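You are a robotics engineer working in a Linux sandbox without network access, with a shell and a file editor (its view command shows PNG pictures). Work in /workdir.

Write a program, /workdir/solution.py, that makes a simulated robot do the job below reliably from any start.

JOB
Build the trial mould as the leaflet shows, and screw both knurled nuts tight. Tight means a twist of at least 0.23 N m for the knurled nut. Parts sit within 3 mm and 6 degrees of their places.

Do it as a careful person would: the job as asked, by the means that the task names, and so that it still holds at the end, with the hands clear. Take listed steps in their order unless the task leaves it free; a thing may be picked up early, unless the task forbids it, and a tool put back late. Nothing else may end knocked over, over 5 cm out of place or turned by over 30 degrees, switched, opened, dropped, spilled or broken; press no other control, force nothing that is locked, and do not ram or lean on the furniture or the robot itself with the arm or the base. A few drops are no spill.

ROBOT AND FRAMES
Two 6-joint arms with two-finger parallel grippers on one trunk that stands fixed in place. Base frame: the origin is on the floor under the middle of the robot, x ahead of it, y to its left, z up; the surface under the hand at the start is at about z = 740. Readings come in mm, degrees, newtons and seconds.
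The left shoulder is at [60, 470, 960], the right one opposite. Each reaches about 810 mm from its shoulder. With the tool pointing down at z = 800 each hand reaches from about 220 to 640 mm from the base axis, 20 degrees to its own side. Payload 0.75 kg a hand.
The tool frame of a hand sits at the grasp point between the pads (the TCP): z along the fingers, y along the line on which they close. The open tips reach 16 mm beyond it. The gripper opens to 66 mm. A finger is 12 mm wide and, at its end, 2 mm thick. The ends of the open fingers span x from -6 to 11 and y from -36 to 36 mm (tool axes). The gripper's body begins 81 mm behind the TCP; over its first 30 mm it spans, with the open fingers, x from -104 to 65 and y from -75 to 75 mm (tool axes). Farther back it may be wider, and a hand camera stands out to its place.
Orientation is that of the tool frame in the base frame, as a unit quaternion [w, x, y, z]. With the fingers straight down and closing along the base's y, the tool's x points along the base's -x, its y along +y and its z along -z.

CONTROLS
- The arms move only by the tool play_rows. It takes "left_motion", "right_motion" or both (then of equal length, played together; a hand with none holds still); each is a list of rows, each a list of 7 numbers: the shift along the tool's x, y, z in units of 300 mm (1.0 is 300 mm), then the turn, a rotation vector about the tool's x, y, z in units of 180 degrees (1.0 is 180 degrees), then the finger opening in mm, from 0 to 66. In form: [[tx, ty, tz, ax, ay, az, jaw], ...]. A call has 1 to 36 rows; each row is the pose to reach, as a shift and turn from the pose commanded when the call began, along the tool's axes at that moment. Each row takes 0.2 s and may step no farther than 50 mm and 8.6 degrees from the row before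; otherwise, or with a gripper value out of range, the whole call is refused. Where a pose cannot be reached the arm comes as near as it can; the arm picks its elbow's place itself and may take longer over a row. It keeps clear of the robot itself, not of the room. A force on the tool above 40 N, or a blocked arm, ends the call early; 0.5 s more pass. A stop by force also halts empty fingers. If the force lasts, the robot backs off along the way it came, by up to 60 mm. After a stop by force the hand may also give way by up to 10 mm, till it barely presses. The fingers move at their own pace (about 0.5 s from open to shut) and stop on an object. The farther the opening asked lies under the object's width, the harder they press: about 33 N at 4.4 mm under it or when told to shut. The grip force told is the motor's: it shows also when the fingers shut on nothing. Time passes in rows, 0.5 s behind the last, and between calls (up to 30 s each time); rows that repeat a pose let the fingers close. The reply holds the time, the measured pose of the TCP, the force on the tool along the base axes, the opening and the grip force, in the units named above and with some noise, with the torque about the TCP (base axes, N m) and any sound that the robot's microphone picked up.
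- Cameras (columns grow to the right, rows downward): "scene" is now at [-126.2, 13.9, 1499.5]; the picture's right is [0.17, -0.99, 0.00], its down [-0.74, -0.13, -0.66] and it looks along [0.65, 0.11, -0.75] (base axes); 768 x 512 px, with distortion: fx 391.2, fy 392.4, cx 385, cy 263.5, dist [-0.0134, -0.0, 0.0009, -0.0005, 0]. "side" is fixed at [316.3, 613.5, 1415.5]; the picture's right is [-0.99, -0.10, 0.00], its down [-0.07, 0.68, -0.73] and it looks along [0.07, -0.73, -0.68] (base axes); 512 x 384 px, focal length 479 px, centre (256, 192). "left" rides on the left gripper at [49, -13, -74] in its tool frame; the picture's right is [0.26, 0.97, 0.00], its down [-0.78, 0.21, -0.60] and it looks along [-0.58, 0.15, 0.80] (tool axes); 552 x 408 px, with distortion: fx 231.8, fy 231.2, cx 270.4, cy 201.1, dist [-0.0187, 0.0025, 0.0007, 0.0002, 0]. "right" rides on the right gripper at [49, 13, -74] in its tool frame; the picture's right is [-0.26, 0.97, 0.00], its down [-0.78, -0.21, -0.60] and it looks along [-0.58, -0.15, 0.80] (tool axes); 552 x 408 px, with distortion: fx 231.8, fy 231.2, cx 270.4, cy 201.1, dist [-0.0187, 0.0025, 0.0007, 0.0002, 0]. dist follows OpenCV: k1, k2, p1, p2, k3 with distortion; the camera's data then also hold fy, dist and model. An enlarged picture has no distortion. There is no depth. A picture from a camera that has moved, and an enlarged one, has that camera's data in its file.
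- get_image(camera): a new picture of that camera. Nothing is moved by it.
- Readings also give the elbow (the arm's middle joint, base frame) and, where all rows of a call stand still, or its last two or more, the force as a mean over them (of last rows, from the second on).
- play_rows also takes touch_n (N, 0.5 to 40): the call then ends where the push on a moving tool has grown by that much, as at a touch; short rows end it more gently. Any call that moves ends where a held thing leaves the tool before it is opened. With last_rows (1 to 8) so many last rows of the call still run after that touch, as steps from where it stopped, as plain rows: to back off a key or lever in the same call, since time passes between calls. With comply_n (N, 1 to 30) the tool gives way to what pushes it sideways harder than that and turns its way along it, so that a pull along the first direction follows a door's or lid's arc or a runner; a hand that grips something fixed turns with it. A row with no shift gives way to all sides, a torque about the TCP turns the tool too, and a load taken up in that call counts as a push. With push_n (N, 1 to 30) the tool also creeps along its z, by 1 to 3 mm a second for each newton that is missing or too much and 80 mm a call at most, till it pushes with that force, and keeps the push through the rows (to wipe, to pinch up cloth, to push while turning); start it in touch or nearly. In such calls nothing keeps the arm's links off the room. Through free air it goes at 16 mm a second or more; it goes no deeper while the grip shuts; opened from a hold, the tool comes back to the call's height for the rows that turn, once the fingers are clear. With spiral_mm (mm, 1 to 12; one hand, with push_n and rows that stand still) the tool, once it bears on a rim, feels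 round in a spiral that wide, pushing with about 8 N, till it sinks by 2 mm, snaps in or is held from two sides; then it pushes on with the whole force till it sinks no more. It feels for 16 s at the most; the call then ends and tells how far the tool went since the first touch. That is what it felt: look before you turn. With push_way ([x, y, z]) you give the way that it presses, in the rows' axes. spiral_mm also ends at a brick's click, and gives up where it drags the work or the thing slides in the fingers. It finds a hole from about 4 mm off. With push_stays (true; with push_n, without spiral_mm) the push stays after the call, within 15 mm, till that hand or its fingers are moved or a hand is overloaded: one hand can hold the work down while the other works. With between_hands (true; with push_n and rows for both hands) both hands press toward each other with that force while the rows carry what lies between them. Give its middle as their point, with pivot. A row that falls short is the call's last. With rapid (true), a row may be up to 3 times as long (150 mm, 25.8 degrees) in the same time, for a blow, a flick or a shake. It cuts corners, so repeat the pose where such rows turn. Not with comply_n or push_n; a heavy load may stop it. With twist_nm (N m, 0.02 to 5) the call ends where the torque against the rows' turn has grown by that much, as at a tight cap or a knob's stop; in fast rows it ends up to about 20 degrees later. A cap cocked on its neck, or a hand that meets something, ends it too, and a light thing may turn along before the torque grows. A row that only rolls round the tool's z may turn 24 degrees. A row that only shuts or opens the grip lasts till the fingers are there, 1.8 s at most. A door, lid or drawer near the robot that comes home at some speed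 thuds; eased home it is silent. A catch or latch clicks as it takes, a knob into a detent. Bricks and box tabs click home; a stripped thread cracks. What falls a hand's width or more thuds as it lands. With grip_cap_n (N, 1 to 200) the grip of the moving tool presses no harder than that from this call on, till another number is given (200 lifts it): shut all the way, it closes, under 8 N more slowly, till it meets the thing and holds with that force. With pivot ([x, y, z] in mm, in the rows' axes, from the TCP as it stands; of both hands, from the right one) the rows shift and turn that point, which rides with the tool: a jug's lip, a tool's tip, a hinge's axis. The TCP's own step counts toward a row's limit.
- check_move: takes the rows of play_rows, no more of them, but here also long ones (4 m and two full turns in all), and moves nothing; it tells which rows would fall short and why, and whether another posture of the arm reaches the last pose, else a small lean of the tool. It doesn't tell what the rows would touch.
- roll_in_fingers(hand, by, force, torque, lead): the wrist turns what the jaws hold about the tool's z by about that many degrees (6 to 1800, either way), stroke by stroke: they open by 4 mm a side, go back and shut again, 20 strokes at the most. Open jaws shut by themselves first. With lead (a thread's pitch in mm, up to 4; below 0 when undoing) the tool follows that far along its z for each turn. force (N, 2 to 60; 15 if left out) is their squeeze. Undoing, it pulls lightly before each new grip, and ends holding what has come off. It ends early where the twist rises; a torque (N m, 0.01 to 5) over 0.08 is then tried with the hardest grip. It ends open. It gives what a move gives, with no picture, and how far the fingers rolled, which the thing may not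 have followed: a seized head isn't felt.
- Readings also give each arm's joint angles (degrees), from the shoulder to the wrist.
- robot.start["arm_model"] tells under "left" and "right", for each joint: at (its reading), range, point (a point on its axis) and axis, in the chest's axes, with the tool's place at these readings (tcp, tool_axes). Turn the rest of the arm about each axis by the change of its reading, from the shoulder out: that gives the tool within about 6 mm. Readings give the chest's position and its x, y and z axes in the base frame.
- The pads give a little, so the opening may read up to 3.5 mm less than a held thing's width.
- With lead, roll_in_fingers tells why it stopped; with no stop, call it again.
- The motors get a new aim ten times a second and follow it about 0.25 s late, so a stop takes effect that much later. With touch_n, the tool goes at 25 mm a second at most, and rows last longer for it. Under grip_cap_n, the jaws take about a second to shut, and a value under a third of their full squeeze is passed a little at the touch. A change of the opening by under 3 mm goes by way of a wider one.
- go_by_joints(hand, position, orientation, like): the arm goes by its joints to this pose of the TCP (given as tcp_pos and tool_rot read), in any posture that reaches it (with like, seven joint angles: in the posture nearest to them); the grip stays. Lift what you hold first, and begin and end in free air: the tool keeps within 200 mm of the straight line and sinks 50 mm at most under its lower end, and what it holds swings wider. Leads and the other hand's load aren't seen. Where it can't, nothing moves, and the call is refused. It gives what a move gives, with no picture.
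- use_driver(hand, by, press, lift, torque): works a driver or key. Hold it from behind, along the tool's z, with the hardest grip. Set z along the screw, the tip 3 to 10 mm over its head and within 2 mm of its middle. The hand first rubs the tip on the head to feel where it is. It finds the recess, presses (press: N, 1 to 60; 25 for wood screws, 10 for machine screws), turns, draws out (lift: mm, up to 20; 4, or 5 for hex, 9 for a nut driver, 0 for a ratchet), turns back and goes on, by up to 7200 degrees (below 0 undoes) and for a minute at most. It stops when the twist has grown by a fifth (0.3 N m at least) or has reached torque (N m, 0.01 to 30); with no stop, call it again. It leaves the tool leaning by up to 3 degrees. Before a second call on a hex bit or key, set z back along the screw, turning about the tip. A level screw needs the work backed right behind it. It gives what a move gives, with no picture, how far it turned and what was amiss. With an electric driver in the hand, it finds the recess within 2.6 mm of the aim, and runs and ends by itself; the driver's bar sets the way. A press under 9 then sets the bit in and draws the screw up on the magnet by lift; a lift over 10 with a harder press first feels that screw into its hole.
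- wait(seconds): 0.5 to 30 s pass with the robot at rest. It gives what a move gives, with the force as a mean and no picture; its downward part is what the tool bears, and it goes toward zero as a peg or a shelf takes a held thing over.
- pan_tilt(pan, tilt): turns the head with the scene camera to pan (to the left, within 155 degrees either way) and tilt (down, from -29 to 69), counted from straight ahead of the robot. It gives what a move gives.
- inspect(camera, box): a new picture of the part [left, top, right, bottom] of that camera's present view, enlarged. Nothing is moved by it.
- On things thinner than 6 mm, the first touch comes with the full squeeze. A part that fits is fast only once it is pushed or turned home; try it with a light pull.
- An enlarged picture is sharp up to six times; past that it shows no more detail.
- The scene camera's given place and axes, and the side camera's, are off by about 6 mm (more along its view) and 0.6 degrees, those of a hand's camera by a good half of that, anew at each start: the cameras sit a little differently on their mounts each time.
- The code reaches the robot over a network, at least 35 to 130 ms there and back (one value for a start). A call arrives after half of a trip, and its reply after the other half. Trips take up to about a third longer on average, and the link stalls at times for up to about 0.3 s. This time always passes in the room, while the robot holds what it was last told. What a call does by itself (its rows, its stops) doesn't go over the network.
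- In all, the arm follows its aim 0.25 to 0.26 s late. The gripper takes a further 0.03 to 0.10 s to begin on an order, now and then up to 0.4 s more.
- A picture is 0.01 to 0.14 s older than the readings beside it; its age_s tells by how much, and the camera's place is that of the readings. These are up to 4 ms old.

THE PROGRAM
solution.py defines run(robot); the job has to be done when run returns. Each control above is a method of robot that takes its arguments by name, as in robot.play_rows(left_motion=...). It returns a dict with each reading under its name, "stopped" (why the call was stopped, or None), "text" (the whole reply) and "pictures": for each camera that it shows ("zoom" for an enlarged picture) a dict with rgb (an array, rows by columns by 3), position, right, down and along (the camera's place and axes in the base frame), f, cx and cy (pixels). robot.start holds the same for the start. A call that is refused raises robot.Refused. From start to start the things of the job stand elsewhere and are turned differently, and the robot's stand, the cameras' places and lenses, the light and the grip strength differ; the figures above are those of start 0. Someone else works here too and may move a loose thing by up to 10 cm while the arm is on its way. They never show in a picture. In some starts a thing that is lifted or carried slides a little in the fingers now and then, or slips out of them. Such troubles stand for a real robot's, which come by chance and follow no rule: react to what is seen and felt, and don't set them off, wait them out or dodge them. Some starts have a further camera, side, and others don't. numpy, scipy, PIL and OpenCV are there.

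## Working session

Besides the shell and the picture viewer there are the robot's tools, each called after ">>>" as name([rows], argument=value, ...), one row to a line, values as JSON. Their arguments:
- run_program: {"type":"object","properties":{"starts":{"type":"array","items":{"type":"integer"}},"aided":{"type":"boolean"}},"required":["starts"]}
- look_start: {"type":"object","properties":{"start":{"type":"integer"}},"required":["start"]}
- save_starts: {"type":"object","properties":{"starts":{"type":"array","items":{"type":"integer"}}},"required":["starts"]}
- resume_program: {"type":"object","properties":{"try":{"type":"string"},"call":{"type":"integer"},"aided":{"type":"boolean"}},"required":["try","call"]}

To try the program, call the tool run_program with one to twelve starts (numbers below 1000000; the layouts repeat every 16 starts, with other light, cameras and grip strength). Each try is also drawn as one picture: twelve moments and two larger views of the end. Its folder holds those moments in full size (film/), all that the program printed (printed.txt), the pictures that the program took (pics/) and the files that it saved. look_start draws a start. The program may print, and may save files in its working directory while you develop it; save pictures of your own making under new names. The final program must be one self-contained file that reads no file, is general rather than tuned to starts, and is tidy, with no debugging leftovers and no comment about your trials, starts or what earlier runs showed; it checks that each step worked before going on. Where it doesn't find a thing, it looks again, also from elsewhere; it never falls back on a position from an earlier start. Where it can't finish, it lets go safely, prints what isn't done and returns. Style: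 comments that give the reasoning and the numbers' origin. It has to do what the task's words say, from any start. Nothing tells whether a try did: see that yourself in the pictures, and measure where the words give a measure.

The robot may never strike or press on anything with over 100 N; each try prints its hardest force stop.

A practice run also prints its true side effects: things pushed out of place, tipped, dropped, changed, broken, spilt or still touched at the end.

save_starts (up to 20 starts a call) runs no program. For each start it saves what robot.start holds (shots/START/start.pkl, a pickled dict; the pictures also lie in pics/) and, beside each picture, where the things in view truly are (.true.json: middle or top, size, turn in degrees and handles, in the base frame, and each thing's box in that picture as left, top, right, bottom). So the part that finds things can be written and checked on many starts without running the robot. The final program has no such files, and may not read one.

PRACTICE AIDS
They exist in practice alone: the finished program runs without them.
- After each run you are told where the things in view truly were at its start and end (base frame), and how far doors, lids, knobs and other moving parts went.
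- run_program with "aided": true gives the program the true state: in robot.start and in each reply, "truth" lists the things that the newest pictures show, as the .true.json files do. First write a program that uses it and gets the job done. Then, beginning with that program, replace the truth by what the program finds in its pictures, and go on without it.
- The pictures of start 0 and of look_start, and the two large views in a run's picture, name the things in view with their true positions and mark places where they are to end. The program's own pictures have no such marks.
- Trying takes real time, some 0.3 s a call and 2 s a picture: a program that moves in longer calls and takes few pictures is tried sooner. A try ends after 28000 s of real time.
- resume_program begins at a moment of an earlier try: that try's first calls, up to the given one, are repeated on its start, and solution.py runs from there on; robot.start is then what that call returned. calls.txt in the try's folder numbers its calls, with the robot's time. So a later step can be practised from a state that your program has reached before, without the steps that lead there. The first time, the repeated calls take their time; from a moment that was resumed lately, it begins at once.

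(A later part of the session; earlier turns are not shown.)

```bash
cd /workdir; cat src/00_head.py src/10_geom.py src/20_shape.py src/25_parts.py
```

```text
"""Builds the trial mould of the leaflet and screws its two nuts tight."""

import collections
import functools
import itertools

import cv2
import numpy as np
from scipy import ndimage
from scipy.linalg import block_diag
from scipy.spatial import ConvexHull
from scipy.spatial.transform import Rotation


# --------------------------------------------------------------------------
# Frames
# --------------------------------------------------------------------------

def rot(vec):
    """Rotation matrix of a rotation vector (radians)."""
    return cv2.Rodrigues(np.asarray(vec, float).reshape(3))[0]


def rotvec(R):
    return Rotation.from_matrix(R).as_rotvec()


def turn(axis, degrees):
    """Rotation about the x (0), y (1) or z (2) axis."""
    return rot(np.eye(3)[axis] * np.radians(degrees))


def frame(R=None, p=(0, 0, 0)):
    T = np.eye(4)
    if R is not None:
        T[:3, :3] = R
    T[:3, 3] = p
    return T


def upright(x, y, z, yaw=0.0):
    return frame(turn(2, yaw), (x, y, z))


def inv(T):
    return frame(T[:3, :3].T, -T[:3, :3].T @ T[:3, 3])


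def apply(T, P):
    return np.asarray(P, float) @ T[:3, :3].T + T[:3, 3]


def shifted(T, d):
    return frame(T[:3, :3], T[:3, 3] + d)


def raised(T, mm):
    return shifted(T, (0, 0, mm))


def nudged(T, step, about):
    """T after a small shift step[:3] and a turn step[3:] about a point."""
    R = rot(step[3:])
    return frame(R @ T[:3, :3], R @ (T[:3, 3] - about) + about + step[:3])


def gap(A, B):
    """The shift (mm) and turn (radians) that lead from pose A to pose B."""
    return np.r_[B[:3, 3] - A[:3, 3], rotvec(B[:3, :3] @ A[:3, :3].T)]


def yaw_of(T):
    return np.degrees(np.arctan2(T[1, 0], T[0, 0]))


def lean_of(T):
    return np.degrees(np.arccos(np.clip(T[2, 2], -1, 1)))


def wrap(angle, period=360.0):
    return (angle + period / 2) % period - period / 2


def unit(v):
    v = np.asarray(v, float)
    return v / (np.linalg.norm(v, axis=-1, keepdims=True) + 1e-12)


def norm(v):
    return np.linalg.norm(v, axis=-1)


# --------------------------------------------------------------------------
# Shapes: solids that hide things, and the edges that a camera sees of them
# --------------------------------------------------------------------------

def rectangle(x0, x1, y0, y1, z):
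    return np.array([(x0, y0, z), (x1, y0, z), (x1, y1, z), (x0, y1, z)], float)


def box(x0, x1, y0, y1, z0, z1):
    return np.vstack([rectangle(x0, x1, y0, y1, z0), rectangle(x0, x1, y0, y1, z1)])


def circle(x, y, r, z, n):
    a = np.arange(n) * 2 * np.pi / n
    return np.c_[x + r * np.cos(a), y + r * np.sin(a), np.full(n, z)]


class Shape:
    """Blocks (two rectangles, joined) and turned pieces (x, y, [(r, z), ...]
    from the bottom up), with further edges: circles (x, y, r, z) and
    rectangles. The top sunk mm of a block hide nothing.
    """

    SPACING = 0.5                       # mm between the samples of an edge

    def __init__(self, blocks=(), turned=(), circles=(), rectangles=(), sunk=0.0):
        lines, circles, cylinders = [], list(circles), []
        self.barrels, self.planes, self.solids = [], [], list(blocks)
        for corners in [b[i:i + 4] for b in blocks for i in (0, 4)] + list(rectangles):
            lines += zip(corners, np.roll(corners, 1, 0))
        for corners in blocks:
            lines += zip(corners[:4], corners[4:])
            lowered = corners - np.repeat([[0, 0, 0], [0, 0, sunk]], 4, 0)
            self.planes.append(np.unique(ConvexHull(lowered).equations.round(6), axis=0))
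        for x, y, profile in turned:
            circles += [(x, y, r, z) for r, z in profile]
            for (r0, z0), (r1, z1) in zip(profile, profile[1:]):
                if z1 > z0:
                    cylinders.append((x, y, min(r0, r1), z0, z1))
                    self.solids.append(np.vstack([circle(x, y, r0, z0, 16),
                                                  circle(x, y, r1, z1, 16)]))
                if r0 == r1:
                    self.barrels.append((x, y, r0, z0, z1))
        edges = [self._line(*ends) for ends in lines] + [self._circle(*c) for c in circles]
        self.cylinders = np.array(cylinders, float).reshape(-1, 5)
        self.points = np.vstack([p for p, _ in edges])
        self.tangents = np.vstack([t for _, t in edges])
        self.corners = np.vstack(self.solids)
        self.low, self.high = self.corners.min(0), self.corners.max(0)
        self.middle = (self.low + self.high) / 2
        self.radius = norm(self.corners - self.middle).max()

    def _line(self, a, b):
        a, b = np.array(a, float), np.array(b, float)
        n = max(2, int(norm(b - a) / self.SPACING))
        s = (np.arange(n) + 0.5) / n
        return a + s[:, None] * (b - a), np.tile(unit(b - a), (n, 1))

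    def _circle(self, x, y, r, z):
        points = circle(x, y, r, z, max(24, int(2 * np.pi * r / self.SPACING)))
        return points, np.cross([0, 0, 1], points - (x, y, z)) / r

    def edges(self, eye):
        """Edge samples and their tangents, with the cylinders' outlines as
        they are seen from eye."""
        edges = [(self.points, self.tangents)]
        for x, y, r, z0, z1 in self.barrels:
            d = np.hypot(eye[0] - x, eye[1] - y)
            if d > 1.05 * r:
                towards = np.arctan2(eye[1] - y, eye[0] - x)
                for a in towards + np.array([1, -1]) * np.arccos(r / d):
                    p = (x + r * np.cos(a), y + r * np.sin(a))
                    edges.append(self._line(p + (z0,), p + (z1,)))
        return np.vstack([p for p, _ in edges]), np.vstack([t for _, t in edges])

    def hides(self, P, eye, grow):
        """Which of the points P lie behind a solid grown by so many mm."""
        D = eye - P
        D = np.where(np.abs(D) < 1e-9, 1e-9, D)
        hidden = np.zeros(len(P), bool)
        for planes in self.planes:
            rate = D @ planes[:, :3].T + 1e-9
            cross = (grow - planes[:, 3] - P @ planes[:, :3].T) / rate
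            hidden |= np.where(rate < 0, cross, 0).max(1) < np.where(rate > 0, cross, 1).min(1)
        for x, y, r, z0, z1 in self.cylinders:
            Q = P[:, :2] - (x, y)
            dd = (D[:, :2] ** 2).sum(1)
            mid = -(Q * D[:, :2]).sum(1) / dd
            half = mid ** 2 - ((Q ** 2).sum(1) - (r + grow) ** 2) / dd
            half = np.sqrt(np.maximum(half, 0))
            a, b = (z0 - grow - P[:, 2]) / D[:, 2], (z1 + grow - P[:, 2]) / D[:, 2]
            enter = np.maximum(mid - half, np.minimum(a, b))
            leave = np.minimum(mid + half, np.maximum(a, b))
            hidden |= np.maximum(enter, 0) < np.minimum(leave, 1)
        return hidden


# --------------------------------------------------------------------------
# The parts. Sizes in mm, measured in enlarged pictures; each shape's origin is
# the middle of its underside.
# --------------------------------------------------------------------------

TABLE = 740.0
BOTH = (1, -1)
PILLAR = 50.0               # the pillars stand this far from the middle, along x
PILLARS = [(s * PILLAR, 0, 0) for s in BOTH]
GUIDE_PIN = 16.0            # the springs' pins, along y
EJECTOR_PIN = 21.0          # the ejector's pins and the inserts' pockets, along x


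def slab(length, width, height):
    return box(-length / 2, length / 2, -width / 2, width / 2, 0, height)


SHAPES = {
    "base": Shape(
        [slab(176, 84, 13)],
        [(s * PILLAR, 0, [(4.9, 13), (4.9, 93), (3.95, 94.5), (3.95, 108), (3, 109.5)])
         for s in BOTH]
        + [(0, s * GUIDE_PIN, [(3.9, 13), (3.9, 43), (2.9, 44)]) for s in BOTH]
        + [(s * PILLAR, -s * 19, [(2.8, 13), (2.8, 21)]) for s in BOTH]),
    "ejector": Shape(
        [slab(70, 50, 10)],
        [(s * EJECTOR_PIN, 0, [(2.5, 10), (2.5, 58), (1.7, 59)]) for s in BOTH],
        [(0, s * GUIDE_PIN, 4.6, 10) for s in BOTH]),
    "spring": Shape([], [(0, 0, [(7.1, 0.6), (7.1, 18.2)])], [(0, 0, 4.9, 18.2)]),
    "riser": Shape([slab(26, 56, 32)], [],
                   [(0, 0, 5.6, 32)] + [(0, s * 19, 3.7, 32) for s in BOTH]),
    "core": Shape(
        [slab(128, 56, 18)], [], [(s * PILLAR, 0, 5.4, 18) for s in BOTH],
        [rectangle(-13.4, 13.4, -15.4, 15.4, 18) + (s * EJECTOR_PIN, 0, 0) for s in BOTH]),
    "insert": Shape([slab(26, 30, 19.8)], [], [(0, 0, 3.6, 17.5)],
                    [rectangle(-10.7, 10.7, -12.4, 12.4, 19.8)], sunk=2.3),
    "cavity": Shape([slab(128, 56, 20)], [],
                    [(s * PILLAR, 0, 8.3, 20) for s in BOTH] + [(0, 0, 5.3, 20)]),
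    "bush": Shape([], [(0, 0, [(7.9, 0.6), (7.9, 15.8), (12, 15.8), (12, 25.6)])],
                  [(0, 0, 5.3, 26)]),
    "sprue": Shape([], [(0, 0, [(4.9, 0.6), (4.9, 16), (12, 16), (12, 29), (11, 30)])],
                   [(0, 0, 7, 30)]),
    "ring": Shape([], [(0, 0, [(25, 0), (25, 10.6)])], [(0, 0, 13.2, 10.6)]),
    "nut": Shape([], [(0, 0, [(8.3, 0), (8.3, 7), (13.8, 7), (13.8, 17)])],
                 [(0, 0, 4.2, 17)]),
    "block": Shape([slab(40, 40, 18)], [], [(0, 0, 5.5, 18)]),
}
WEIGHTS = collections.defaultdict(lambda: 0.3, ejector=1.0, riser=1.0, core=3.0, cavity=3.0)
FINISHED = Shape([slab(176, 84, 13), slab(128, 56, 94), slab(128, 28, 110)])

# Colours as logarithms of their ratio to the table's, which takes out light and
# colour cast: brightness, red over green, green over blue; then their spreads.
STEEL = np.array([[-0.1, -0.02, -0.05], [0.4, 0.035, 0.03]])
BLACK = np.array([[-1.0, -0.04, -0.09], [0.5, 0.08, 0.1]])
RED = np.array([[-0.8, 1.0, 0.08], [0.6, 0.35, 0.18]])
BLUE = np.array([[-0.75, -0.3, -0.55], [0.6, 0.2, 0.27]])
BRASS = np.array([[-0.45, 0.17, 0.56], [0.7, 0.07, 0.25]])
COPPER = np.array([[-0.5, 0.46, 0.42], [0.7, 0.14, 0.2]])
TAN = np.array([[-0.25, 0.24, 0.36], [0.6, 0.08, 0.14]])

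# For each kind: its name, how many there are, its colour, and the turn after
# which it looks the same again (0 for round things).
Kind = collections.namedtuple("Kind", "name count colour period")
KINDS = {
    "cavity": Kind("cavity plate", 1, BRASS, 180),
    "core": Kind("core plate", 1, STEEL, 180),
    "base": Kind("base plate", 1, STEEL, 180),
    "ejector": Kind("ejector plate", 1, RED, 180),
    "riser": Kind("riser block", 2, BLACK, 180),
    "ring": Kind("locating ring", 1, BLACK, 0),
    "block": Kind("wooden block", 1, TAN, 90),
    "insert": Kind("copper insert", 2, COPPER, 180),
    "nut": Kind("knurled nut", 2, BLACK, 0),
    "bush": Kind("guide bush", 2, BRASS, 0),
    "spring": Kind("return spring", 2, BLUE, 0),
    "sprue": Kind("sprue bush", 1, STEEL, 0),
}
```

```bash
cd /workdir; cat src/30_view.py src/35_find.py
```

```text
# --------------------------------------------------------------------------
# Pictures, and fitting shapes to their edges
# --------------------------------------------------------------------------

class Body:
    """A shape at a pose. It hides what lies within margin mm behind it; just
    under zero lets a solid's own front edges, and those it touches, show."""

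    def __init__(self, shape, pose, margin=-0.25):
        self.shape, self.pose, self.margin = shape, pose, margin

    @property
    def place(self):
        return self.pose[:3, 3]

    @property
    def middle(self):
        return apply(self.pose, self.shape.middle)


def told_pose(picture):
    """The camera's pose as the robot reports it (rounded, so made square)."""
    u, _, vt = np.linalg.svd(np.c_[picture["right"], picture["down"], picture["along"]])
    return frame(u @ vt, picture["position"])


class Lens:
    """A camera's pose and its mapping of points to pixels."""

    def __init__(self, picture, pose):
        self.pose = pose
        self.f = np.array([picture["f"], picture.get("fy", picture["f"])], float)
        self.centre = np.array([picture["cx"], picture["cy"]], float) - PIXEL_MIDDLE
        self.dist = np.array(picture.get("dist", np.zeros(5)), float)
        self.size = np.array(picture["rgb"].shape[1::-1])

    @property
    def eye(self):
        return self.pose[:3, 3]

    def project(self, X):
        C = (np.asarray(X, float) - self.eye) @ self.pose[:3, :3]
        z = np.maximum(C[..., 2], 1e-3)
        # Far outside the picture the lens polynomial would fold back into it.
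        x, y = np.clip(C[..., 0] / z, -2.5, 2.5), np.clip(C[..., 1] / z, -2.5, 2.5)
        k1, k2, p1, p2, k3 = self.dist
        r2 = x * x + y * y
        k = 1 + r2 * (k1 + r2 * (k2 + r2 * k3))
        xy = np.stack([x * k + 2 * p1 * x * y + p2 * (r2 + 2 * x * x),
                       y * k + p1 * (r2 + 2 * y * y) + 2 * p2 * x * y], -1)
        return xy * self.f + self.centre

    def inside(self, uv, border=2):
        return ((uv >= border) & (uv <= self.size - 1 - border)).all(-1)

    def scale(self, X):
        """Pixels per mm at the points X."""
        return self.f[0] / np.maximum((X - self.eye) @ self.pose[:3, 2], 1.0)


PIXEL_MIDDLE = 0.5


class View(Lens):
    """A picture with its camera."""

    WAYS = 8                # directions of edges that are told apart
    FAINT = 2.0             # grey levels per pixel that count as half an edge

    def __init__(self, picture, pose):
        super().__init__(picture, pose)
        self.rgb = picture["rgb"]
        self.smooth = cv2.GaussianBlur(self.rgb.astype(np.float32), (0, 0), 0.8)
        self._maps = {}

    def colours(self, uv):
        uv = np.asarray(uv, np.float32)
        flat = uv.reshape(-1, 2)
        # remap takes no more than 32767 rows or columns.
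        rows = np.resize(flat, (len(flat) // 1000 + 1, 1000, 2))
        got = cv2.remap(self.smooth, rows, None, cv2.INTER_LINEAR,
                        borderMode=cv2.BORDER_REPLICATE)
        return got.reshape(-1, 3)[:len(flat)].reshape(uv.shape[:-1] + (3,))

    def edge_maps(self, slack):
        """For each direction, how surely an edge runs within slack pixels."""
        if slack not in self._maps:
            if slack == 0:
                gx = cv2.Sobel(self.smooth, cv2.CV_32F, 1, 0) / 8
                gy = cv2.Sobel(self.smooth, cv2.CV_32F, 0, 1) / 8
                xx, xy, yy = (gx * gx).mean(2), (gx * gy).mean(2), (gy * gy).mean(2)
                across = [np.sqrt(np.maximum(
                    xx * np.cos(a) ** 2 + xy * np.sin(2 * a) + yy * np.sin(a) ** 2, 0))
                    for a in np.arange(self.WAYS, dtype=np.float32) * np.pi / self.WAYS]
                maps = [np.maximum(across[i] - 1.5 * across[i - self.WAYS // 2], 0) ** 2
                        for i in range(self.WAYS)]
                maps = [m / (m + self.FAINT ** 2) for m in maps]
            else:
                disc = cv2.getStructuringElement(cv2.MORPH_ELLIPSE, (2 * slack + 1,) * 2)
                maps = [cv2.GaussianBlur(cv2.dilate(m, disc), (0, 0), 0.6 * slack)
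                        for m in self.edge_maps(0)]
            self._maps[slack] = np.array(maps)
        return self._maps[slack]

    def edge_score(self, uv, normals, slack):
        """How surely there are edges at uv that run across these normals."""
        way = np.rint(np.arctan2(normals[..., 1], normals[..., 0])
                      * self.WAYS / np.pi).astype(int) % self.WAYS
        at = np.clip(np.rint(uv).astype(int), 0, self.size - 1)
        return self.edge_maps(slack)[way, at[..., 1], at[..., 0]]

    def edges_near(self, uv, normals, reach):
        """Offsets along the normals, and strengths from 0 to 1, of the four
        clearest edges within reach pixels of each point."""
        steps = np.arange(-reach - 2, reach + 2.5, 1.0)
        along = np.c_[-normals[:, 1], normals[:, 0]]
        line = uv[:, None] + steps[:, None] * normals[:, None]
        profile = sum(self.colours(line + s * along[:, None]) for s in (-1.2, 0, 1.2)) / 3
        slope = np.sqrt(((profile[:, 2:] - profile[:, :-2]) ** 2).mean(2)) / 2
        a, b, c = slope[:, :-2], slope[:, 1:-1], slope[:, 2:]
        peak = np.where((b >= a) & (b > c), b, 0)
        where = steps[2:-2] + np.clip((c - a) / (2 * (2 * b - a - c) + 1e-6), -0.5, 0.5)
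        best = np.argsort(-peak, 1)[:, :4]
        peak = np.take_along_axis(peak, best, 1)
        # Sharpening leaves faint echoes beside a strong edge.
        sure = peak ** 2 / (peak ** 2 + self.FAINT ** 2 + (0.25 * peak[:, :1]) ** 2)
        return np.take_along_axis(where, best, 1), sure


def hidden_by(bodies, X, eye):
    """Which of the points X are hidden from eye by any of the bodies."""
    hidden = np.zeros(len(X), bool)
    if len(X):
        rays, lengths = unit(X - eye), norm(X - eye)
        for body in bodies:
            to = body.middle - eye
            ahead = np.clip(rays @ to, 0, lengths)
            near = norm(to - ahead[:, None] * rays) < body.shape.radius + body.margin + 1
            near &= ~hidden
            if near.any():
                back = inv(body.pose)
                hidden[near] = body.shape.hides(apply(back, X[near]), apply(back, eye),
                                                body.margin)
    return hidden


class Trace:
    """The edges of a body that a view should show, about 3 pixels apart."""

    def __init__(self, view, body, others):
        self.view, self.body = view, body
        P, T = body.shape.edges(apply(inv(body.pose), view.eye))
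        X = apply(body.pose, P)
        uv = view.project(X)
        length = norm(view.project(apply(body.pose, P + Shape.SPACING * T)) - uv)
        length = np.minimum(length, 3.0) * view.inside(uv, 4)
        keep = np.diff(np.floor(np.cumsum(length) / 3.0), prepend=0) > 0
        solid = Body(body.shape, body.pose)
        keep[keep] = ~hidden_by([solid] + [b for b in others if b is not body],
                                X[keep], view.eye)
        self.P, self.T = P[keep], T[keep]

    def __len__(self):
        return len(self.P)

    def pixels(self):
        """The samples' places in space and in the picture, and their normals."""
        X = apply(self.body.pose, self.P)
        uv = self.view.project(X)
        t = unit(self.view.project(apply(self.body.pose, self.P + 0.1 * self.T)) - uv)
        return X, uv, np.c_[t[:, 1], -t[:, 0]]

    def motion(self, about):
        """Pixels moved per mm and per radian of the body's motion: N x 2 x 6."""
        X, uv, _ = self.pixels()
        J = np.stack([(self.view.project(X + 0.05 * e) - uv) / 0.05 for e in np.eye(3)], -1)
        return np.concatenate([J, np.cross((X - about)[:, None], J)], -1)

    def agreement(self):
        """For each sample, how surely the picture has an edge there."""
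        if not len(self):
            return np.zeros(0)
        X, uv, normals = self.pixels()
        # A pixel's blur, and 0.3 mm for the chamfers that the shapes leave out.
        slack = np.hypot(0.9, 0.3 * self.view.scale(X))[:, None]
        where, sure = self.view.edges_near(uv, normals, int(2 * slack.max()) + 1)
        return (sure * np.exp(-0.5 * (where / slack) ** 4)).max(1)


def agreement(views, bodies, others):
    """The share of the bodies' edges that the views show, and their number."""
    found = np.concatenate([[]] + [Trace(v, b, others).agreement()
                                   for v in views for b in bodies])
    return (found.mean() if len(found) else 0.0), len(found)


class Free:
    """Bodies and views that a fit may move as one. spread is how far off they
    may be: three shifts (mm) and three turns (degrees) about a point, along
    the given axes; or a covariance of these, in mm and radians."""

    def __init__(self, members, about, spread, axes=np.eye(3)):
        self.members, self.about = members, np.array(about, float)
        if np.ndim(spread) == 2:
            self.basis = np.linalg.cholesky(spread)
        else:
            self.basis = np.kron(np.eye(2), axes) * np.r_[spread[:3], np.radians(spread[3:])]
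        self.moved = np.zeros(6)        # in units of the spread

    def sign(self, trace):
        return (any(m is trace.body for m in self.members)
                - any(m is trace.view for m in self.members))

    def move(self, by):
        self.moved += by
        step = self.basis @ by
        for member in self.members:
            member.pose = nudged(member.pose, step, self.about)
        self.about = self.about + step[:3]


def coarse_fit(traces, free, slack, tries=3000):
    """Moves free to where most edges agree, out of many poses drawn from
    within twice its spread; slack is the finest step, in pixels."""
    traces = [t for t in traces if len(t)]
    stride = max(1, sum(map(len, traces)) // 400)
    parts = []
    for t in traces:
        _, uv, normals = t.pixels()
        J = free.sign(t) * t.motion(free.about) @ free.basis
        parts.append((t.view, uv[::stride], normals[::stride], J[::stride]))
    if not parts:
        return
    travel = np.sqrt(np.mean(np.concatenate([J for *_, J in parts]) ** 2, (0, 1)) * 2).max()
    random = np.random.default_rng(0)
    best, width = np.zeros((1, 6)), 2.0
    # Each round keeps the best few, and looks closer around them.
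    while True:
        loose = max(slack, min(int(width * travel / 8), 8))
        poses = best[np.arange(tries) % len(best)] + random.uniform(-width, width, (tries, 6))
        poses[:len(best)] = best
        score = sum(view.edge_score(uv + np.einsum("nik,tk->tni", J, poses), normals,
                                    loose).sum(1) for view, uv, normals, J in parts)
        score = score / sum(len(uv) for _, uv, *_ in parts) - 0.002 * (poses ** 2).sum(1)
        best = poses[np.argsort(-score)[:12]]
        if width * travel < 3 * slack:
            break
        width /= 2.5
    free.move(best[0])


def fine_fit(pairs, frees, others, slack=1.5):
    """Least squares on the edges of the (view, body) pairs, which lie within
    about slack mm of their places. Returns the spread that is left, as a
    covariance in units of the frees' own."""
    unknowns = 6 * len(frees)
    weight = np.eye(unknowns)
    for mm in (slack, slack / 2, slack / 4, 0.2):
        traces = [t for t in (Trace(v, b, others) for v, b in pairs) if len(t)]
        if not traces:
            break
        rows, wheres, sures, widths, noises = [], [], [], [], []
        for t in traces:
            X, uv, normals = t.pixels()
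            scale = t.view.scale(X)
            width = np.hypot(0.7, mm * scale)
            where, sure = t.view.edges_near(uv, normals, int(2.5 * np.median(width)) + 2)
            J = np.zeros((len(t), unknowns))
            for i, free in enumerate(frees):
                if free.sign(t):
                    J[:, 6 * i:6 * i + 6] = free.sign(t) * np.einsum(
                        "ni,nik->nk", normals, t.motion(free.about)) @ free.basis
            rows.append(J), wheres.append(where), sures.append(sure), widths.append(width)
            # Neighbouring samples err alike, so each counts as a coarse one.
            noises.append(np.hypot(1.0, 0.4 * scale))
        J, where, sure = np.vstack(rows), np.vstack(wheres), np.vstack(sures)
        width, noise = np.concatenate(widths)[:, None], np.concatenate(noises)
        moved = np.concatenate([f.moved for f in frees])
        step = np.zeros(unknowns)
        for _ in range(8):
            # Each edge found pulls by its chance of being the true one.
            chance = sure * np.exp(-0.5 * ((where - (J @ step)[:, None]) / width) ** 2)
            total = chance.sum(1) + 1e-9
            aim = (chance * where).sum(1) / total
            w = total / (total + 0.3) / noise ** 2
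            weight = (J.T * w) @ J + np.eye(unknowns)
            step = np.linalg.solve(weight, (J.T * w) @ aim - moved)
        for i, free in enumerate(frees):
            free.move(step[6 * i:6 * i + 6])
    return np.linalg.inv(weight)


# --------------------------------------------------------------------------
# Finding the parts in the head's picture of the bench
# --------------------------------------------------------------------------

class Part(Body):
    """A thing on the bench. doubt is how far off its place may be (mm)."""

    def __init__(self, kind, pose):
        super().__init__(SHAPES[kind], pose)
        self.kind, self.name = kind, KINDS[kind].name
        self.doubt = 1.0

    def distance(self, points):
        """From the nearest of these points to the box or can that it fits in."""
        Q = np.abs(apply(inv(self.pose), points) - self.shape.middle)
        half = self.shape.high - self.shape.middle
        if KINDS[self.kind].period == 0:
            Q, half = np.c_[norm(Q[:, :2]), Q[:, 2]], half[1:]
        return norm(np.maximum(Q - half, 0)).min(initial=np.inf)

    def sliding(self, doubt=None):
        """The freedom of a thing that rests on something level."""
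        mm = self.doubt if doubt is None else doubt
        is_round = KINDS[self.kind].period == 0 and lean_of(self.pose) % 180 < 1
        degrees = 0 if is_round else np.degrees(mm / self.shape.radius)
        return Free([self], self.middle, np.array([mm, mm, 0, 0, 0, degrees]))


def joined(left, right):
    """One picture from two overlapping enlargements of a camera's view."""
    k = left["f"] / right["f"]
    dx, dy = left["cx"] - k * right["cx"], left["cy"] - k * right["cy"]
    rows, columns = left["rgb"].shape[:2]
    shift = np.array([[k, 0, dx], [0, k, dy]]) + [0, 0, (k - 1) * PIXEL_MIDDLE]
    rgb = cv2.warpAffine(right["rgb"], shift, (int(dx + k * columns), rows),
                         flags=cv2.INTER_CUBIC, borderMode=cv2.BORDER_REPLICATE)
    # Blended, so that the seam makes no edge.
    share = np.clip((columns - 2 - np.arange(columns)) / (columns - dx - 4), 0, 1)[:, None]
    rgb[:, :columns] = share * left["rgb"] + (1 - share) * rgb[:, :columns]
    return dict(left, rgb=rgb)


def disc(radius):
    return cv2.getStructuringElement(cv2.MORPH_ELLIPSE, (2 * int(radius) + 1,) * 2)


def silhouette(view, bodies, grow=0):
    mask = np.zeros(view.size[::-1], np.uint8)
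    for body in bodies:
        for corners in body.shape.solids:
            uv = np.rint(view.project(apply(body.pose, corners))).astype(np.int32)
            cv2.fillConvexPoly(mask, cv2.convexHull(uv), 1)
    return (cv2.dilate(mask, disc(grow)) if grow else mask) > 0


class Overview(View):
    """The whole bench, about a pixel to the millimetre."""

    def __init__(self, picture, pose):
        super().__init__(picture, pose)
        middle = self.project([(x, y, TABLE) for x in range(370, 600, 4)
                               for y in range(-200, 200, 4)])
        u, v = np.rint(middle[self.inside(middle)]).astype(int).T
        # The table's colour is the commonest one there; the median, taken anew
        # over the nearer half of the samples, closes in on it.
        logs = np.log(self.smooth + 3)
        r, g, b = logs.transpose(2, 0, 1)
        tint = np.dstack([logs.mean(2), r - g, g - b])
        table = np.median(tint[v, u], 0)
        for _ in range(3):
            off = norm((tint[v, u] - table) * [0.1, 1, 1])
            table = np.median(tint[v, u][off <= np.median(off)], 0)
        self.tint = tint - table
        # Bare table has that tint, shadows included, and no edge runs across it.
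        soft = cv2.GaussianBlur(self.tint, (0, 0), 1.2)
        slope = np.hypot(*np.gradient(self.tint[..., 0]))
        even = ((norm(soft[..., 1:]) < 0.03) & (np.abs(soft[..., 0] + 0.15) < 0.4)
                & (slope < 0.035)).astype(np.uint8)
        _, labels = cv2.connectedComponents(cv2.erode(even, disc(1)), connectivity=4)
        counts = np.bincount(labels[v, u], minlength=labels.max() + 1)
        bare = (counts > 0.1 * counts[1:].max())[labels] & (labels > 0)
        self.bare = cv2.dilate(bare.astype(np.uint8), disc(3)) > 0
        self.plain = cv2.dilate(even, disc(2)) > 0
        self.bench = np.zeros_like(even)
        cv2.fillConvexPoly(self.bench, cv2.convexHull(cv2.findNonZero(bare.astype(np.uint8))), 1)

    def on_level(self, uv, z):
        ray = self.pose[:3, :3] @ np.r_[(uv - self.centre) / self.f, 1]
        return self.eye + ray * (z - self.eye[2]) / ray[2]

    def likeness(self, kind):
        mean, spread = KINDS[kind].colour.astype(np.float32)
        return np.exp(-0.5 * (((self.tint - mean) / spread) ** 4).sum(2))

    def spots(self, kind, likeness, known, count):
        """Places of this kind's colour that have bare table around them."""
        size = SHAPES[kind].high - SHAPES[kind].low
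        taken = silhouette(self, known, 3)
        new, width = likeness * ~taken * self.bench, size[:2].min()
        score = (cv2.GaussianBlur(new, (0, 0), 0.3 * width)
                 - cv2.blur(new, (int(3 * size[:2].max()),) * 2))
        around = cv2.blur((self.plain | taken).astype(np.float32), (int(size[0] + 50),) * 2)
        score *= np.clip(around / 0.55, 0, 1) ** 2
        for _ in range(count):
            _, best, _, uv = cv2.minMaxLoc(score)
            if best > 0.08:
                yield self.on_level(np.array(uv), TABLE + min(size[2], 20) / 2)
            cv2.circle(score, uv, int(0.35 * size[:2].sum()), 0, -1)

    def best_near(self, kind, spot, rest, known):
        """The part in this attitude, shifted and turned to where its edges fit."""
        shape = SHAPES[kind]
        period = KINDS[kind].period if lean_of(rest) % 180 < 1 else 360
        reach = 6 + 0.6 * shape.radius
        steps = np.arange(-reach, reach, max(1.5, reach / 20))
        shifts = np.array(list(itertools.product(steps, steps, [0])))
        found = []
        for yaw in np.arange(0, max(period, 1), min(15, np.degrees(5 / shape.radius))):
            part = Part(kind, upright(spot[0], spot[1], TABLE, yaw) @ rest)
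            trace = Trace(self, part, [])
            if len(trace) > 10:
                _, uv, normals = (a[::len(trace) // 120 + 1] for a in trace.pixels())
                moved = self.project(part.middle + shifts) - self.project(part.middle)
                score = self.edge_score(uv + moved[:, None], normals,
                                        1 + int(shape.radius > 30)).mean(1)
                part.pose = shifted(part.pose, shifts[score.argmax()])
                found.append((score.max(), part))
        best = [part for _, part in sorted(found, key=lambda f: -f[0])[:2]]
        for part in best:
            # A long part's long edges fit wherever it is along them.
            if shape.radius > 30:
                coarse_fit([Trace(self, part, [])], part.sliding(0.1 * shape.radius), 1, 1500)
            fine_fit([(self, part)], [part.sliding(3)], known, 2.0)
        return best

    def merit(self, part, known, likeness):
        """From 0 to 1: edges where they should be, its colour inside them, and
        table or other parts around them."""
        edges, _ = agreement([self], [part], known)
        inside, taken = silhouette(self, [part]), silhouette(self, known, 4)
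        band = silhouette(self, [part], 12) & ~silhouette(self, [part], 5)
        own = inside & ~taken
        if own.sum() < 0.4 * inside.sum() + 1:
            return 0.0
        colour = min(1, likeness[own].mean() / 0.5)
        apart = 1 - likeness[band & ~taken].sum() / band.sum()
        return edges * colour * apart * min(1, (self.plain | taken)[band].mean() / 0.6)

    def find(self, kind, known, rests=(np.eye(4),), spots=8):
        """The best part of this kind that isn't known yet, and its merit."""
        likeness, best = self.likeness(kind), (0.0, None)
        for spot in self.spots(kind, likeness, known, spots):
            for rest in rests:
                for part in self.best_near(kind, spot, rest, known):
                    best = max(best, (self.merit(part, known, likeness), part),
                               key=lambda b: b[0])
            if best[0] > 0.62:
                break
        return best
```

```bash
cd /workdir; cat src/40_kin.py src/42_hand.py src/50_arm.py src/55_bench.py
```

```text
# --------------------------------------------------------------------------
# The arms' geometry, worked out from robot.start["arm_model"]. Joint angles
# are in degrees and counted as on the right arm: swing, shoulder, elbow,
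# forearm roll, wrist, tool roll.
# --------------------------------------------------------------------------

UPPER_ARM, FOREARM, HAND = 305.87, 299.98, 199.75
ELBOW_STRAIGHT = 11.22
TOOL_IN_LINK = np.array([[0, 0, 1], [0, 1, 0], [-1, 0, 0]], float)
DOWN = np.diag([-1.0, 1.0, -1.0])       # the tool upright, closing along y


def forward(shoulder, q):
    """The tool's pose at these joint angles."""
    swing = turn(2, q[0])
    upper = swing @ turn(1, q[1] - 90 + ELBOW_STRAIGHT)
    fore = swing @ turn(1, q[1] + q[2] - 90)
    link = fore @ turn(0, q[3]) @ turn(1, q[4]) @ turn(0, q[5])
    return frame(link @ TOOL_IN_LINK, shoulder + UPPER_ARM * upper[:, 0]
                 + FOREARM * fore[:, 0] + HAND * link[:, 0])


def stretch(shoulder, T):
    """How far the wrist is from the shoulder; 606 mm is a straight arm."""
    return norm(T[:3, 3] - HAND * T[:3, 2] - shoulder)


def inverse(shoulder, T):
    """The joint angles, elbow up, that come nearest to a pose of the tool."""
    x, y, z = T[:3, 3] - HAND * T[:3, 2] - shoulder
    bend = np.arccos(np.clip((x * x + y * y + z * z - UPPER_ARM ** 2 - FOREARM ** 2)
                             / (2 * UPPER_ARM * FOREARM), -1, 1))
    rise = np.arctan2(z, np.hypot(x, y)) + np.arctan2(
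        FOREARM * np.sin(bend), UPPER_ARM + FOREARM * np.cos(bend))
    swing = np.arctan2(y, x)
    fore = turn(2, np.degrees(swing)) @ turn(1, np.degrees(bend - rise))
    M = fore.T @ T[:3, :3] @ TOOL_IN_LINK.T
    q = np.degrees([swing, -rise, bend, np.arctan2(M[1, 0], -M[2, 0]),
                    np.arccos(np.clip(M[0, 0], -1, 1)), np.arctan2(M[0, 1], M[0, 2])])
    return q + [0, 90 - ELBOW_STRAIGHT, ELBOW_STRAIGHT, 0, 0, 0]


def jacobian(shoulder, q):
    """The tool's shift (mm) and turn (radians) per degree of each joint."""
    T = forward(shoulder, q)
    return np.stack([gap(T, forward(shoulder, q + 0.01 * e)) / 0.01 for e in np.eye(6)], 1)


# The gripper in its tool frame, measured in the cameras' pictures; a finger's y
# counts from its pad. The pads' middle lies 2.5 mm off the TCP along x.
TIP, PAD_X = 16.5, 2.5
WEDGE = np.vstack([rectangle(-17, 15.3, 4, 20.9, -24.8), rectangle(-2.7, 7.9, 0, 0.2, TIP)])
FINGER = [np.vstack([rectangle(-17, 15.3, 1, 21, -24.8), rectangle(-3.5, 8.5, 0, 2, TIP)]),
          np.vstack([rectangle(-25, 22, 2, 27, -45), rectangle(-17, 17, 1, 22, -24.8)]),
          box(-25, 22, 2, 27, -81, -45)]
OUTLINES = {s: Shape([WEDGE * (1, s, 1)]) for s in BOTH}
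FINGERS = {s: Shape([block * (1, s, 1) for block in FINGER]) for s in BOTH}
PALM = Shape([box(-23, 23, -75, 75, -111, -81),          # the fingers' rail
              box(23, 66, -28, 28, -100, -70),           # the camera
              box(-104, -23, -32, 32, -145, -97),        # the housing opposite
              box(-40, 35, -38, 38, -HAND - 30, -111)])


def gripper(tool, opening, margin=1.5):
    """The two fingers and, last, the palm."""
    return [Body(FINGERS[s], tool @ upright(0, s * opening / 2, 0), margin)
            for s in BOTH] + [Body(PALM, tool, margin)]


def skin(blocks, step):
    """Points about step mm apart on the faces of these blocks."""
    points = []
    for c in blocks:
        u, v, w = np.meshgrid(*[np.linspace(0, 1, int(norm(c[k] - c[0]) / step) + 2)
                                for k in (1, 3, 4)])
        outer = (u % 1 == 0) | (v % 1 == 0) | (w % 1 == 0)
        u, v, w = u[outer], v[outer], w[outer]
        ring = np.c_[(1 - u) * (1 - v), u * (1 - v), u * v, (1 - u) * v]
        points.append(np.c_[ring * (1 - w[:, None]), ring * w[:, None]] @ c)
    return np.vstack(points)


# The palm is taken as 4 mm larger, so that it keeps off the table too.
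FINGER_SKIN = skin(FINGER, 5)
PALM_SKIN = skin([c + 4 * np.sign(c - c.mean(0)) for c in PALM.solids], 8)


def gripper_skin(opening):
    finger = FINGER_SKIN + (0, opening / 2, 0)
    return np.vstack([finger, finger * (1, -1, 1), PALM_SKIN])


def tool_at(point, yaw, tilt):
    """The tool's pose that has its pads, 4 mm behind the tips, straight over a
    point and the tips' lowest corner level with it. The fingers close along
    the y axis turned by yaw, and are tilted about that line."""
    R = turn(2, yaw) @ turn(1, tilt) @ DOWN
    pad = R @ (PAD_X, 0, TIP - 4)
    lowest = min((R @ (PAD_X + s * 6, 0, TIP))[2] for s in BOTH)
    return frame(R, point - np.r_[pad[:2], lowest])


class Calibration:
    """Where a tool truly is, given where it is read.

    The difference is taken as a Gaussian process: an offset of each joint, part
    fixed, part changing slowly with posture and part growing with the load, and
    a rigid offset between the robot's frame and that of the head's pictures.
    Every look of the hand's camera at known parts adds a sample.
    """

    FIXED = np.array([1.2, 1.0, 1.0, 2.5, 4.0, 2.0])        # degrees per joint
    CHANGING = np.array([0.12, 0.3, 0.24, 0.2, 0.4, 0.16])
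    OVER = np.array([60.0, 45, 45, 60, 45, 180])            # degrees of posture
    PER_NEWTON = np.array([0.01, 0.06, 0.06, 0.04, 0.06, 0.01])
    RIGID = np.r_[6, 6, 1, np.radians([0.35, 0.35, 0.3])]
    IN_TOOL = np.r_[0.6, 0.6, 0.6, np.radians([0.15, 0.15, 0.15])]
    SCATTER = np.diag(np.r_[0.3, 0.3, 0.3, np.radians([0.12, 0.12, 0.12])] ** 2)
    KEPT = 40                                               # samples

    def __init__(self, shoulder):
        self.shoulder = shoulder
        self.load = 0.0
        self.samples, self.offsets, self.noises = [], [], []
        self.weights, self.residual = np.zeros((0, 0)), np.zeros(6)
        # The joints' offsets turn the tool by degrees, but shift it by no more
        # than some 6 mm in the middle of the bench.
        J = jacobian(shoulder, inverse(shoulder, frame(DOWN, (500, shoulder[1] / 8, 850))))[:3]
        self.fixed = np.linalg.cholesky(np.linalg.inv(np.diag(self.FIXED ** -2) + J.T @ J / 36))

    def describe(self, read):
        """The posture, and the offset's basis: its steady and changing parts."""
        q = inverse(self.shoulder, read)
        J = jacobian(self.shoulder, q)
        rigid = np.eye(6)
        rigid[:3, 3:] = np.cross(np.eye(3), read[:3, 3] - (480, 0, TABLE)).T
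        return q, np.hstack([J @ self.fixed, J * self.PER_NEWTON * self.load, rigid * self.RIGID,
                             np.kron(np.eye(2), read[:3, :3]) * self.IN_TOOL]), J * self.CHANGING

    def kernel(self, a, b):
        near = np.exp(-0.5 * (((a[0] - b[0]) / self.OVER) ** 2).sum())
        return a[1] @ b[1].T + near * a[2] @ b[2].T

    def add(self, read, true, covariance):
        for kept, new in ((self.samples, self.describe(read)), (self.offsets, gap(read, true)),
                          (self.noises, covariance + self.SCATTER)):
            kept[:] = kept[1 - self.KEPT:] + [new]
        K = np.block([[self.kernel(a, b) for b in self.samples] for a in self.samples])
        self.weights = np.linalg.inv(K + block_diag(*self.noises))
        # The moves that follow a look count on exactly what it saw.
        self.residual = gap(read, true) - self.offset(read)[0]

    def offset(self, read):
        """The expected offset at this reading, and its covariance."""
        here = self.describe(read)
        k = np.hstack([np.zeros((6, 0))] + [self.kernel(here, s) for s in self.samples])
        gain = k @ self.weights
        return gain @ np.ravel(self.offsets), self.kernel(here, here) - gain @ k.T + self.SCATTER

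    def true(self, read):
        return nudged(read, self.offset(read)[0] + self.residual, read[:3, 3])

    def reading(self, true):
        """The reading at which the tool is truly at this pose."""
        read = true
        for _ in range(3):
            read = nudged(true, -self.offset(read)[0] - self.residual, true[:3, 3])
        return read


# --------------------------------------------------------------------------
# Moving an arm
# --------------------------------------------------------------------------

class Trouble(Exception):
    """A step didn't work out; the text says what was seen."""


class Arm:
    """Brings a tool to true poses, and knows what it holds.

    A soft joint rests at its command plus a sag, and lags by a band of friction
    against the way it last moved. Every command is corrected by both, and the
    sag, which changes with posture and load, is learnt from each miss.
    """

    # Degrees per joint, measured at a reach of 500 mm.
    SAG = np.array([0, 1.25, 0.6, 0, 0, 0])
    BAND = np.array([0.3, 0.8, 0.4, 0.1, 0.1, 0.38])
    STILL = np.array([0.03, 0.04, 0.06, 0.06, 0.08, 0.2])   # 0.3 mm: no move at all
    STIFFNESS = np.array([2.0, 3.0, 3.0, 1.0, 1.0, 1.0])    # N m per degree
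    STRETCH = 575           # the robot stops short at about 594

    def __init__(self, robot, hand):
        self.robot, self.hand = robot, hand
        self.shoulder = (np.array(robot.start["arm_model"][hand]["point"][1])
                         + robot.start["chest position"])
        self.side = np.sign(self.shoulder[1])
        self.calibration = Calibration(self.shoulder)
        self.sag, self.jaw = self.SAG.copy(), 66.0
        self.held = self.grip = None    # the part, and its pose in the tool's frame
        self.take(robot.start)
        self.mount = inv(self.read) @ told_pose(robot.start["pictures"][hand])
        self.mount_fitted = False
        # Out of the way of the other arm, and of the head's view of the bench.
        self.parking = frame(DOWN, (260, self.side * 520, 1060))
        self.lose_step()

    def take(self, reply):
        w, x, y, z = reply[self.hand + "_tool_rot"]
        self.read = frame(Rotation.from_quat([x, y, z, w]).as_matrix(),
                          reply[self.hand + "_tcp_pos"])
        self.q = inverse(self.shoulder, self.read)
        self.width = reply[self.hand + "_gripper_width"]
        self.reply = reply

    @property
    def tool(self):
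        return self.calibration.true(self.read)

    def joints(self, T):
        return inverse(self.shoulder, self.calibration.reading(T))

    def distance(self, P):
        """How far points are from the shoulder, seen from above."""
        return norm(np.asarray(P)[..., :2] - self.shoulder[:2])

    def reaches(self, T):
        if stretch(self.shoulder, T) > self.STRETCH:
            return False
        # The tool rolls by 175 degrees either way and the wrist bends by 126.
        q = inverse(self.shoulder, T)
        return abs(q[5]) < 155 and 20 < q[4] < 118 and abs(q[3]) < 80

    def skin(self):
        """Points on the gripper and on what it holds, in the tool's frame."""
        if not self.held:
            return gripper_skin(self.jaw)
        shape = self.held.shape
        around = skin([box(*np.c_[shape.low, shape.high].ravel())], 8)
        return np.vstack([gripper_skin(self.width), apply(self.grip, around)])

    def lose_step(self):
        """Rows count from the commanded pose, which is unknown at the start and
        after a stop; it can only be guessed."""
        self.command, self.in_step = forward(self.shoulder, self.q - self.sag), False

    def resync(self):
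        """A move by joints to where the arm is, in free air, sets it anew."""
        x, y, z, w = Rotation.from_matrix(self.command[:3, :3]).as_quat()
        try:
            self.take(self.robot.go_by_joints(
                hand=self.hand, position=self.command[:3, 3].tolist(), orientation=[w, x, y, z],
                like=list(self.reply[self.hand + "_joint angles"])))
            self.in_step = True
        except self.robot.Refused:
            pass

    def send(self, poses, **options):
        """Plays commanded poses as rows."""
        rows, last = [], self.command
        for T in poses:
            step = gap(last, T)
            # A row may step 50 mm and 8.6 degrees.
            n = int(max(norm(step[:3]) / 48, np.degrees(norm(step[3:])) / 8.3)) + 1
            rows += [nudged(last, step * k / n, last[:3, 3]) for k in range(1, n + 1)]
            last = T
        for first in range(0, len(rows), 36):
            batch = [inv(self.command) @ T for T in rows[first:first + 36]]
            motion = [np.r_[T[:3, 3] / 300, rotvec(T[:3, :3]) / np.pi, self.jaw].tolist()
                      for T in batch]
            self.take(self.robot.play_rows(**{self.hand + "_motion": motion}, **options))
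            self.command = rows[first + len(batch) - 1]
            if self.reply["stopped"]:
                self.lose_step()
                raise Trouble(f"the {self.hand} arm was stopped: {self.reply['stopped']}")

    def follow(self, path, learn=0.3):
        """Leads the readings along a path of joint angles; this share of the
        miss at its end is put down to the sag."""
        way, at, commands = np.zeros(6), self.q, []
        for q in path:
            moves = np.abs(q - at) > self.STILL
            way, at = np.where(moves, np.sign(q - at), way), np.where(moves, q, at)
            commands.append(forward(self.shoulder, q - self.sag + way * self.BAND))
        self.send(commands)
        if self.in_step:
            self.sag += learn * np.clip(self.q - path[-1], -3, 3)

    def line(self, start, end, step):
        """Joint angles along a straight line between true poses."""
        start, end = self.calibration.reading(start), self.calibration.reading(end)
        d = gap(start, end)
        n = int(max(norm(d[:3]) / step, np.degrees(norm(d[3:])) / min(8, step))) + 1
        return [inverse(self.shoulder, nudged(start, d * k / n, start[:3, 3]))
                for k in range(1, n + 1)]

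    def move(self, T, step=10, learn=0.3):
        self.follow(self.line(self.tool, T, step), learn)

    def settle(self, T, within):
        """Comes down onto a pose from just above, anew until the tool is within
        so many mm of it sideways; every move scatters by some 0.5 mm."""
        for attempt in range(6):
            # Swing and roll start from one side too, so that friction acts alike.
            aside = np.array([0.3, 0, 0, 0, 0, 0.5])
            top = self.joints(raised(T, 9))
            down = self.line(raised(T, 9), T, 2.4)
            self.follow([top + aside] * 2 + down, 0.5)
            miss = gap(T, self.tool)
            if (np.hypot(norm(miss[:2]), 25 * miss[5]) < within * (1 + 0.15 * attempt)
                    and abs(miss[2]) < 2):
                return

    def descend(self, T, step, learn=0.3):
        """Straight down to the height of a pose, without stirring the other joints."""
        tool = self.tool
        self.follow(self.line(tool, raised(tool, T[2, 3] - tool[2, 3]), step), learn)

    def take_load(self, newtons):
        """Expects the sag of so much weight in the fingers from now on."""
        if not self.calibration.load:
            self.free_sag = self.sag.copy()
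        torques = -jacobian(self.shoulder, self.q)[2] * newtons * np.degrees(1) / 1000
        self.sag = self.free_sag + torques / self.STIFFNESS
        self.calibration.load = newtons

    def set_jaw(self, opening):
        self.jaw = float(np.clip(opening, 0, 66))
        self.send([self.command])


# --------------------------------------------------------------------------
# A map of the bench, a cell to the millimetre
# --------------------------------------------------------------------------

MAP_CORNER, MAP_SIZE = np.array([100, -700]), np.array([800, 1400])


def cells(P):
    """The map's rows and columns under points."""
    index = np.clip(np.rint(np.asarray(P)[..., :2] - MAP_CORNER), 0, MAP_SIZE - 1).astype(int)
    return index[..., 0], index[..., 1]


def paint(image, corners, value=1):
    """Fills what lies under the hull of these corners."""
    outline = cv2.convexHull(np.column_stack(cells(corners)[::-1]).astype(np.int32))
    return cv2.fillConvexPoly(image, outline, value)


def footprint(bodies, grow=0):
    mask = np.zeros(MAP_SIZE, np.uint8)
    for body in bodies:
        paint(mask, apply(body.pose, body.shape.corners))
    return grown(mask, grow)


def grown(mask, mm):
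    return room_in(mask == 0) <= mm


def room_in(mask):
    """For each cell, how far the nearest one outside the mask is."""
    return cv2.distanceTransform(mask.astype(np.uint8), cv2.DIST_L2, 5)


class Relief:
    """The heights of all that stands on the table. Nothing overhangs in it, so
    a pose that is clear can be reached from straight above."""

    CLEARANCES = (8, 5, 3, 1.5)

    def __init__(self, foreign, bodies):
        heights = np.zeros(MAP_SIZE, np.uint8)
        solids = [apply(b.pose, corners) for b in bodies for corners in b.shape.solids]
        for corners in sorted(solids, key=lambda c: c[:, 2].max()):
            paint(heights, corners, int(np.clip(corners[:, 2].max() - TABLE + 0.5, 1, 255)))
        self.grown = {0: np.maximum(heights, foreign)}

    def depth(self, points, mm):
        """By how much the points would have to rise to clear all by mm."""
        if mm not in self.grown:
            self.grown[mm] = cv2.dilate(self.grown[0], disc(mm + 0.5))
        heights = self.grown[mm][cells(points)].astype(float)
        return (TABLE + heights + mm * (heights > 0) - points[..., 2]).max()

    def clearance(self, points):
        return next((mm for mm in self.CLEARANCES if self.depth(points, mm) <= 0), 0)


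class Bench:
    """The parts, the free table, and the heights of what doesn't belong to the job."""

    def __init__(self):
        self.parts = []
        self.mould = []                 # the base and what has been fitted to it
        self.finished = None            # the room that the mould will take in the end
        self.work_area = np.zeros(MAP_SIZE, bool)
        self.free = self.foreign = None

    def of_kind(self, kind):
        return [part for part in self.parts if part.kind == kind]

    @property
    def loose(self):
        return [part for part in self.parts if part not in self.mould and part.kind != "block"]

    @property
    def fixed(self):
        return [part for part in self.parts if part not in self.loose]

    def move(self, part, pose, doubt):
        """Notes a new pose of a part; the base takes the whole mould along."""
        change = pose @ inv(part.pose)
        for member in self.mould if part in self.mould else [part]:
            member.pose = change @ member.pose
        part.doubt = doubt

    def relief(self, without=()):
        return Relief(self.foreign, [part for part in self.parts if part not in without])

    def chart(self, view):
        """Works out the free table from an overview whose parts are known."""
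        x, y = np.indices(MAP_SIZE) + MAP_CORNER[:, None, None]
        uv = view.project(np.dstack([x, y, np.full(x.shape, TABLE)])).astype(np.float32)

        def on_map(mask):
            return cv2.remap(mask.astype(np.uint8), uv, None, cv2.INTER_NEAREST)

        # The edges of a part's shadow, and its reflection, reach 10 pixels out.
        table = on_map(view.bare | silhouette(view, self.parts, 10))
        # What is broad and has table in front of it stands up, like the leaflet;
        # what is broad and hasn't lies beyond the table's edge.
        broad = cv2.morphologyEx(1 - table, cv2.MORPH_OPEN, disc(22))
        tall = broad * (np.cumsum(table, 0) > 60)
        # The pillars hide strips of the leaflet, and cut off the table between them.
        for operation, width in ((cv2.MORPH_OPEN, 15), (cv2.MORPH_CLOSE, 61), (cv2.MORPH_OPEN, 85)):
            tall = cv2.morphologyEx(tall, operation, np.ones((1, width), np.uint8))
        table |= on_map(view.plain & silhouette(view, self.of_kind("base"), 45))
        # Specks and the edges of shadows are thinner than the hoses, which lie flat.
        other = cv2.morphologyEx(1 - table, cv2.MORPH_OPEN, disc(3))
        # Parts stand on the table, so it surely lies between them.
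        self.work_area |= grown(paint(np.zeros(MAP_SIZE, np.uint8), np.vstack(
            [apply(part.pose, part.shape.corners) for part in self.parts])), 30)
        self.free = self.work_area & (other == 0) & (tall == 0)
        # The leaflet, behind the middle of the parts, leans back by 30 degrees;
        # the boxes beside it are 90 mm high and have another leaflet behind them.
        depth = np.cumsum(tall, 0, int)
        _, labels = cv2.connectedComponents((tall * (depth < 60)).astype(np.uint8))
        behind = labels[:, int(np.nonzero(self.work_area)[1].mean())].max()
        leaflet = (labels == behind).any(0) & (behind > 0)
        height = np.where(leaflet, 15 + 1.75 * depth, np.maximum(91, 1.75 * (depth - 60)))
        if leaflet.any():
            # Its top is nearer to the camera, but it is no wider than its foot.
            foot = tall.argmax(0)
            height[:, leaflet & (foot > np.median(foot[leaflet]) + 25)] = 0
        self.foreign = np.where(tall, np.minimum(height, 255), 20 * (other > broad)).astype(np.uint8)
```

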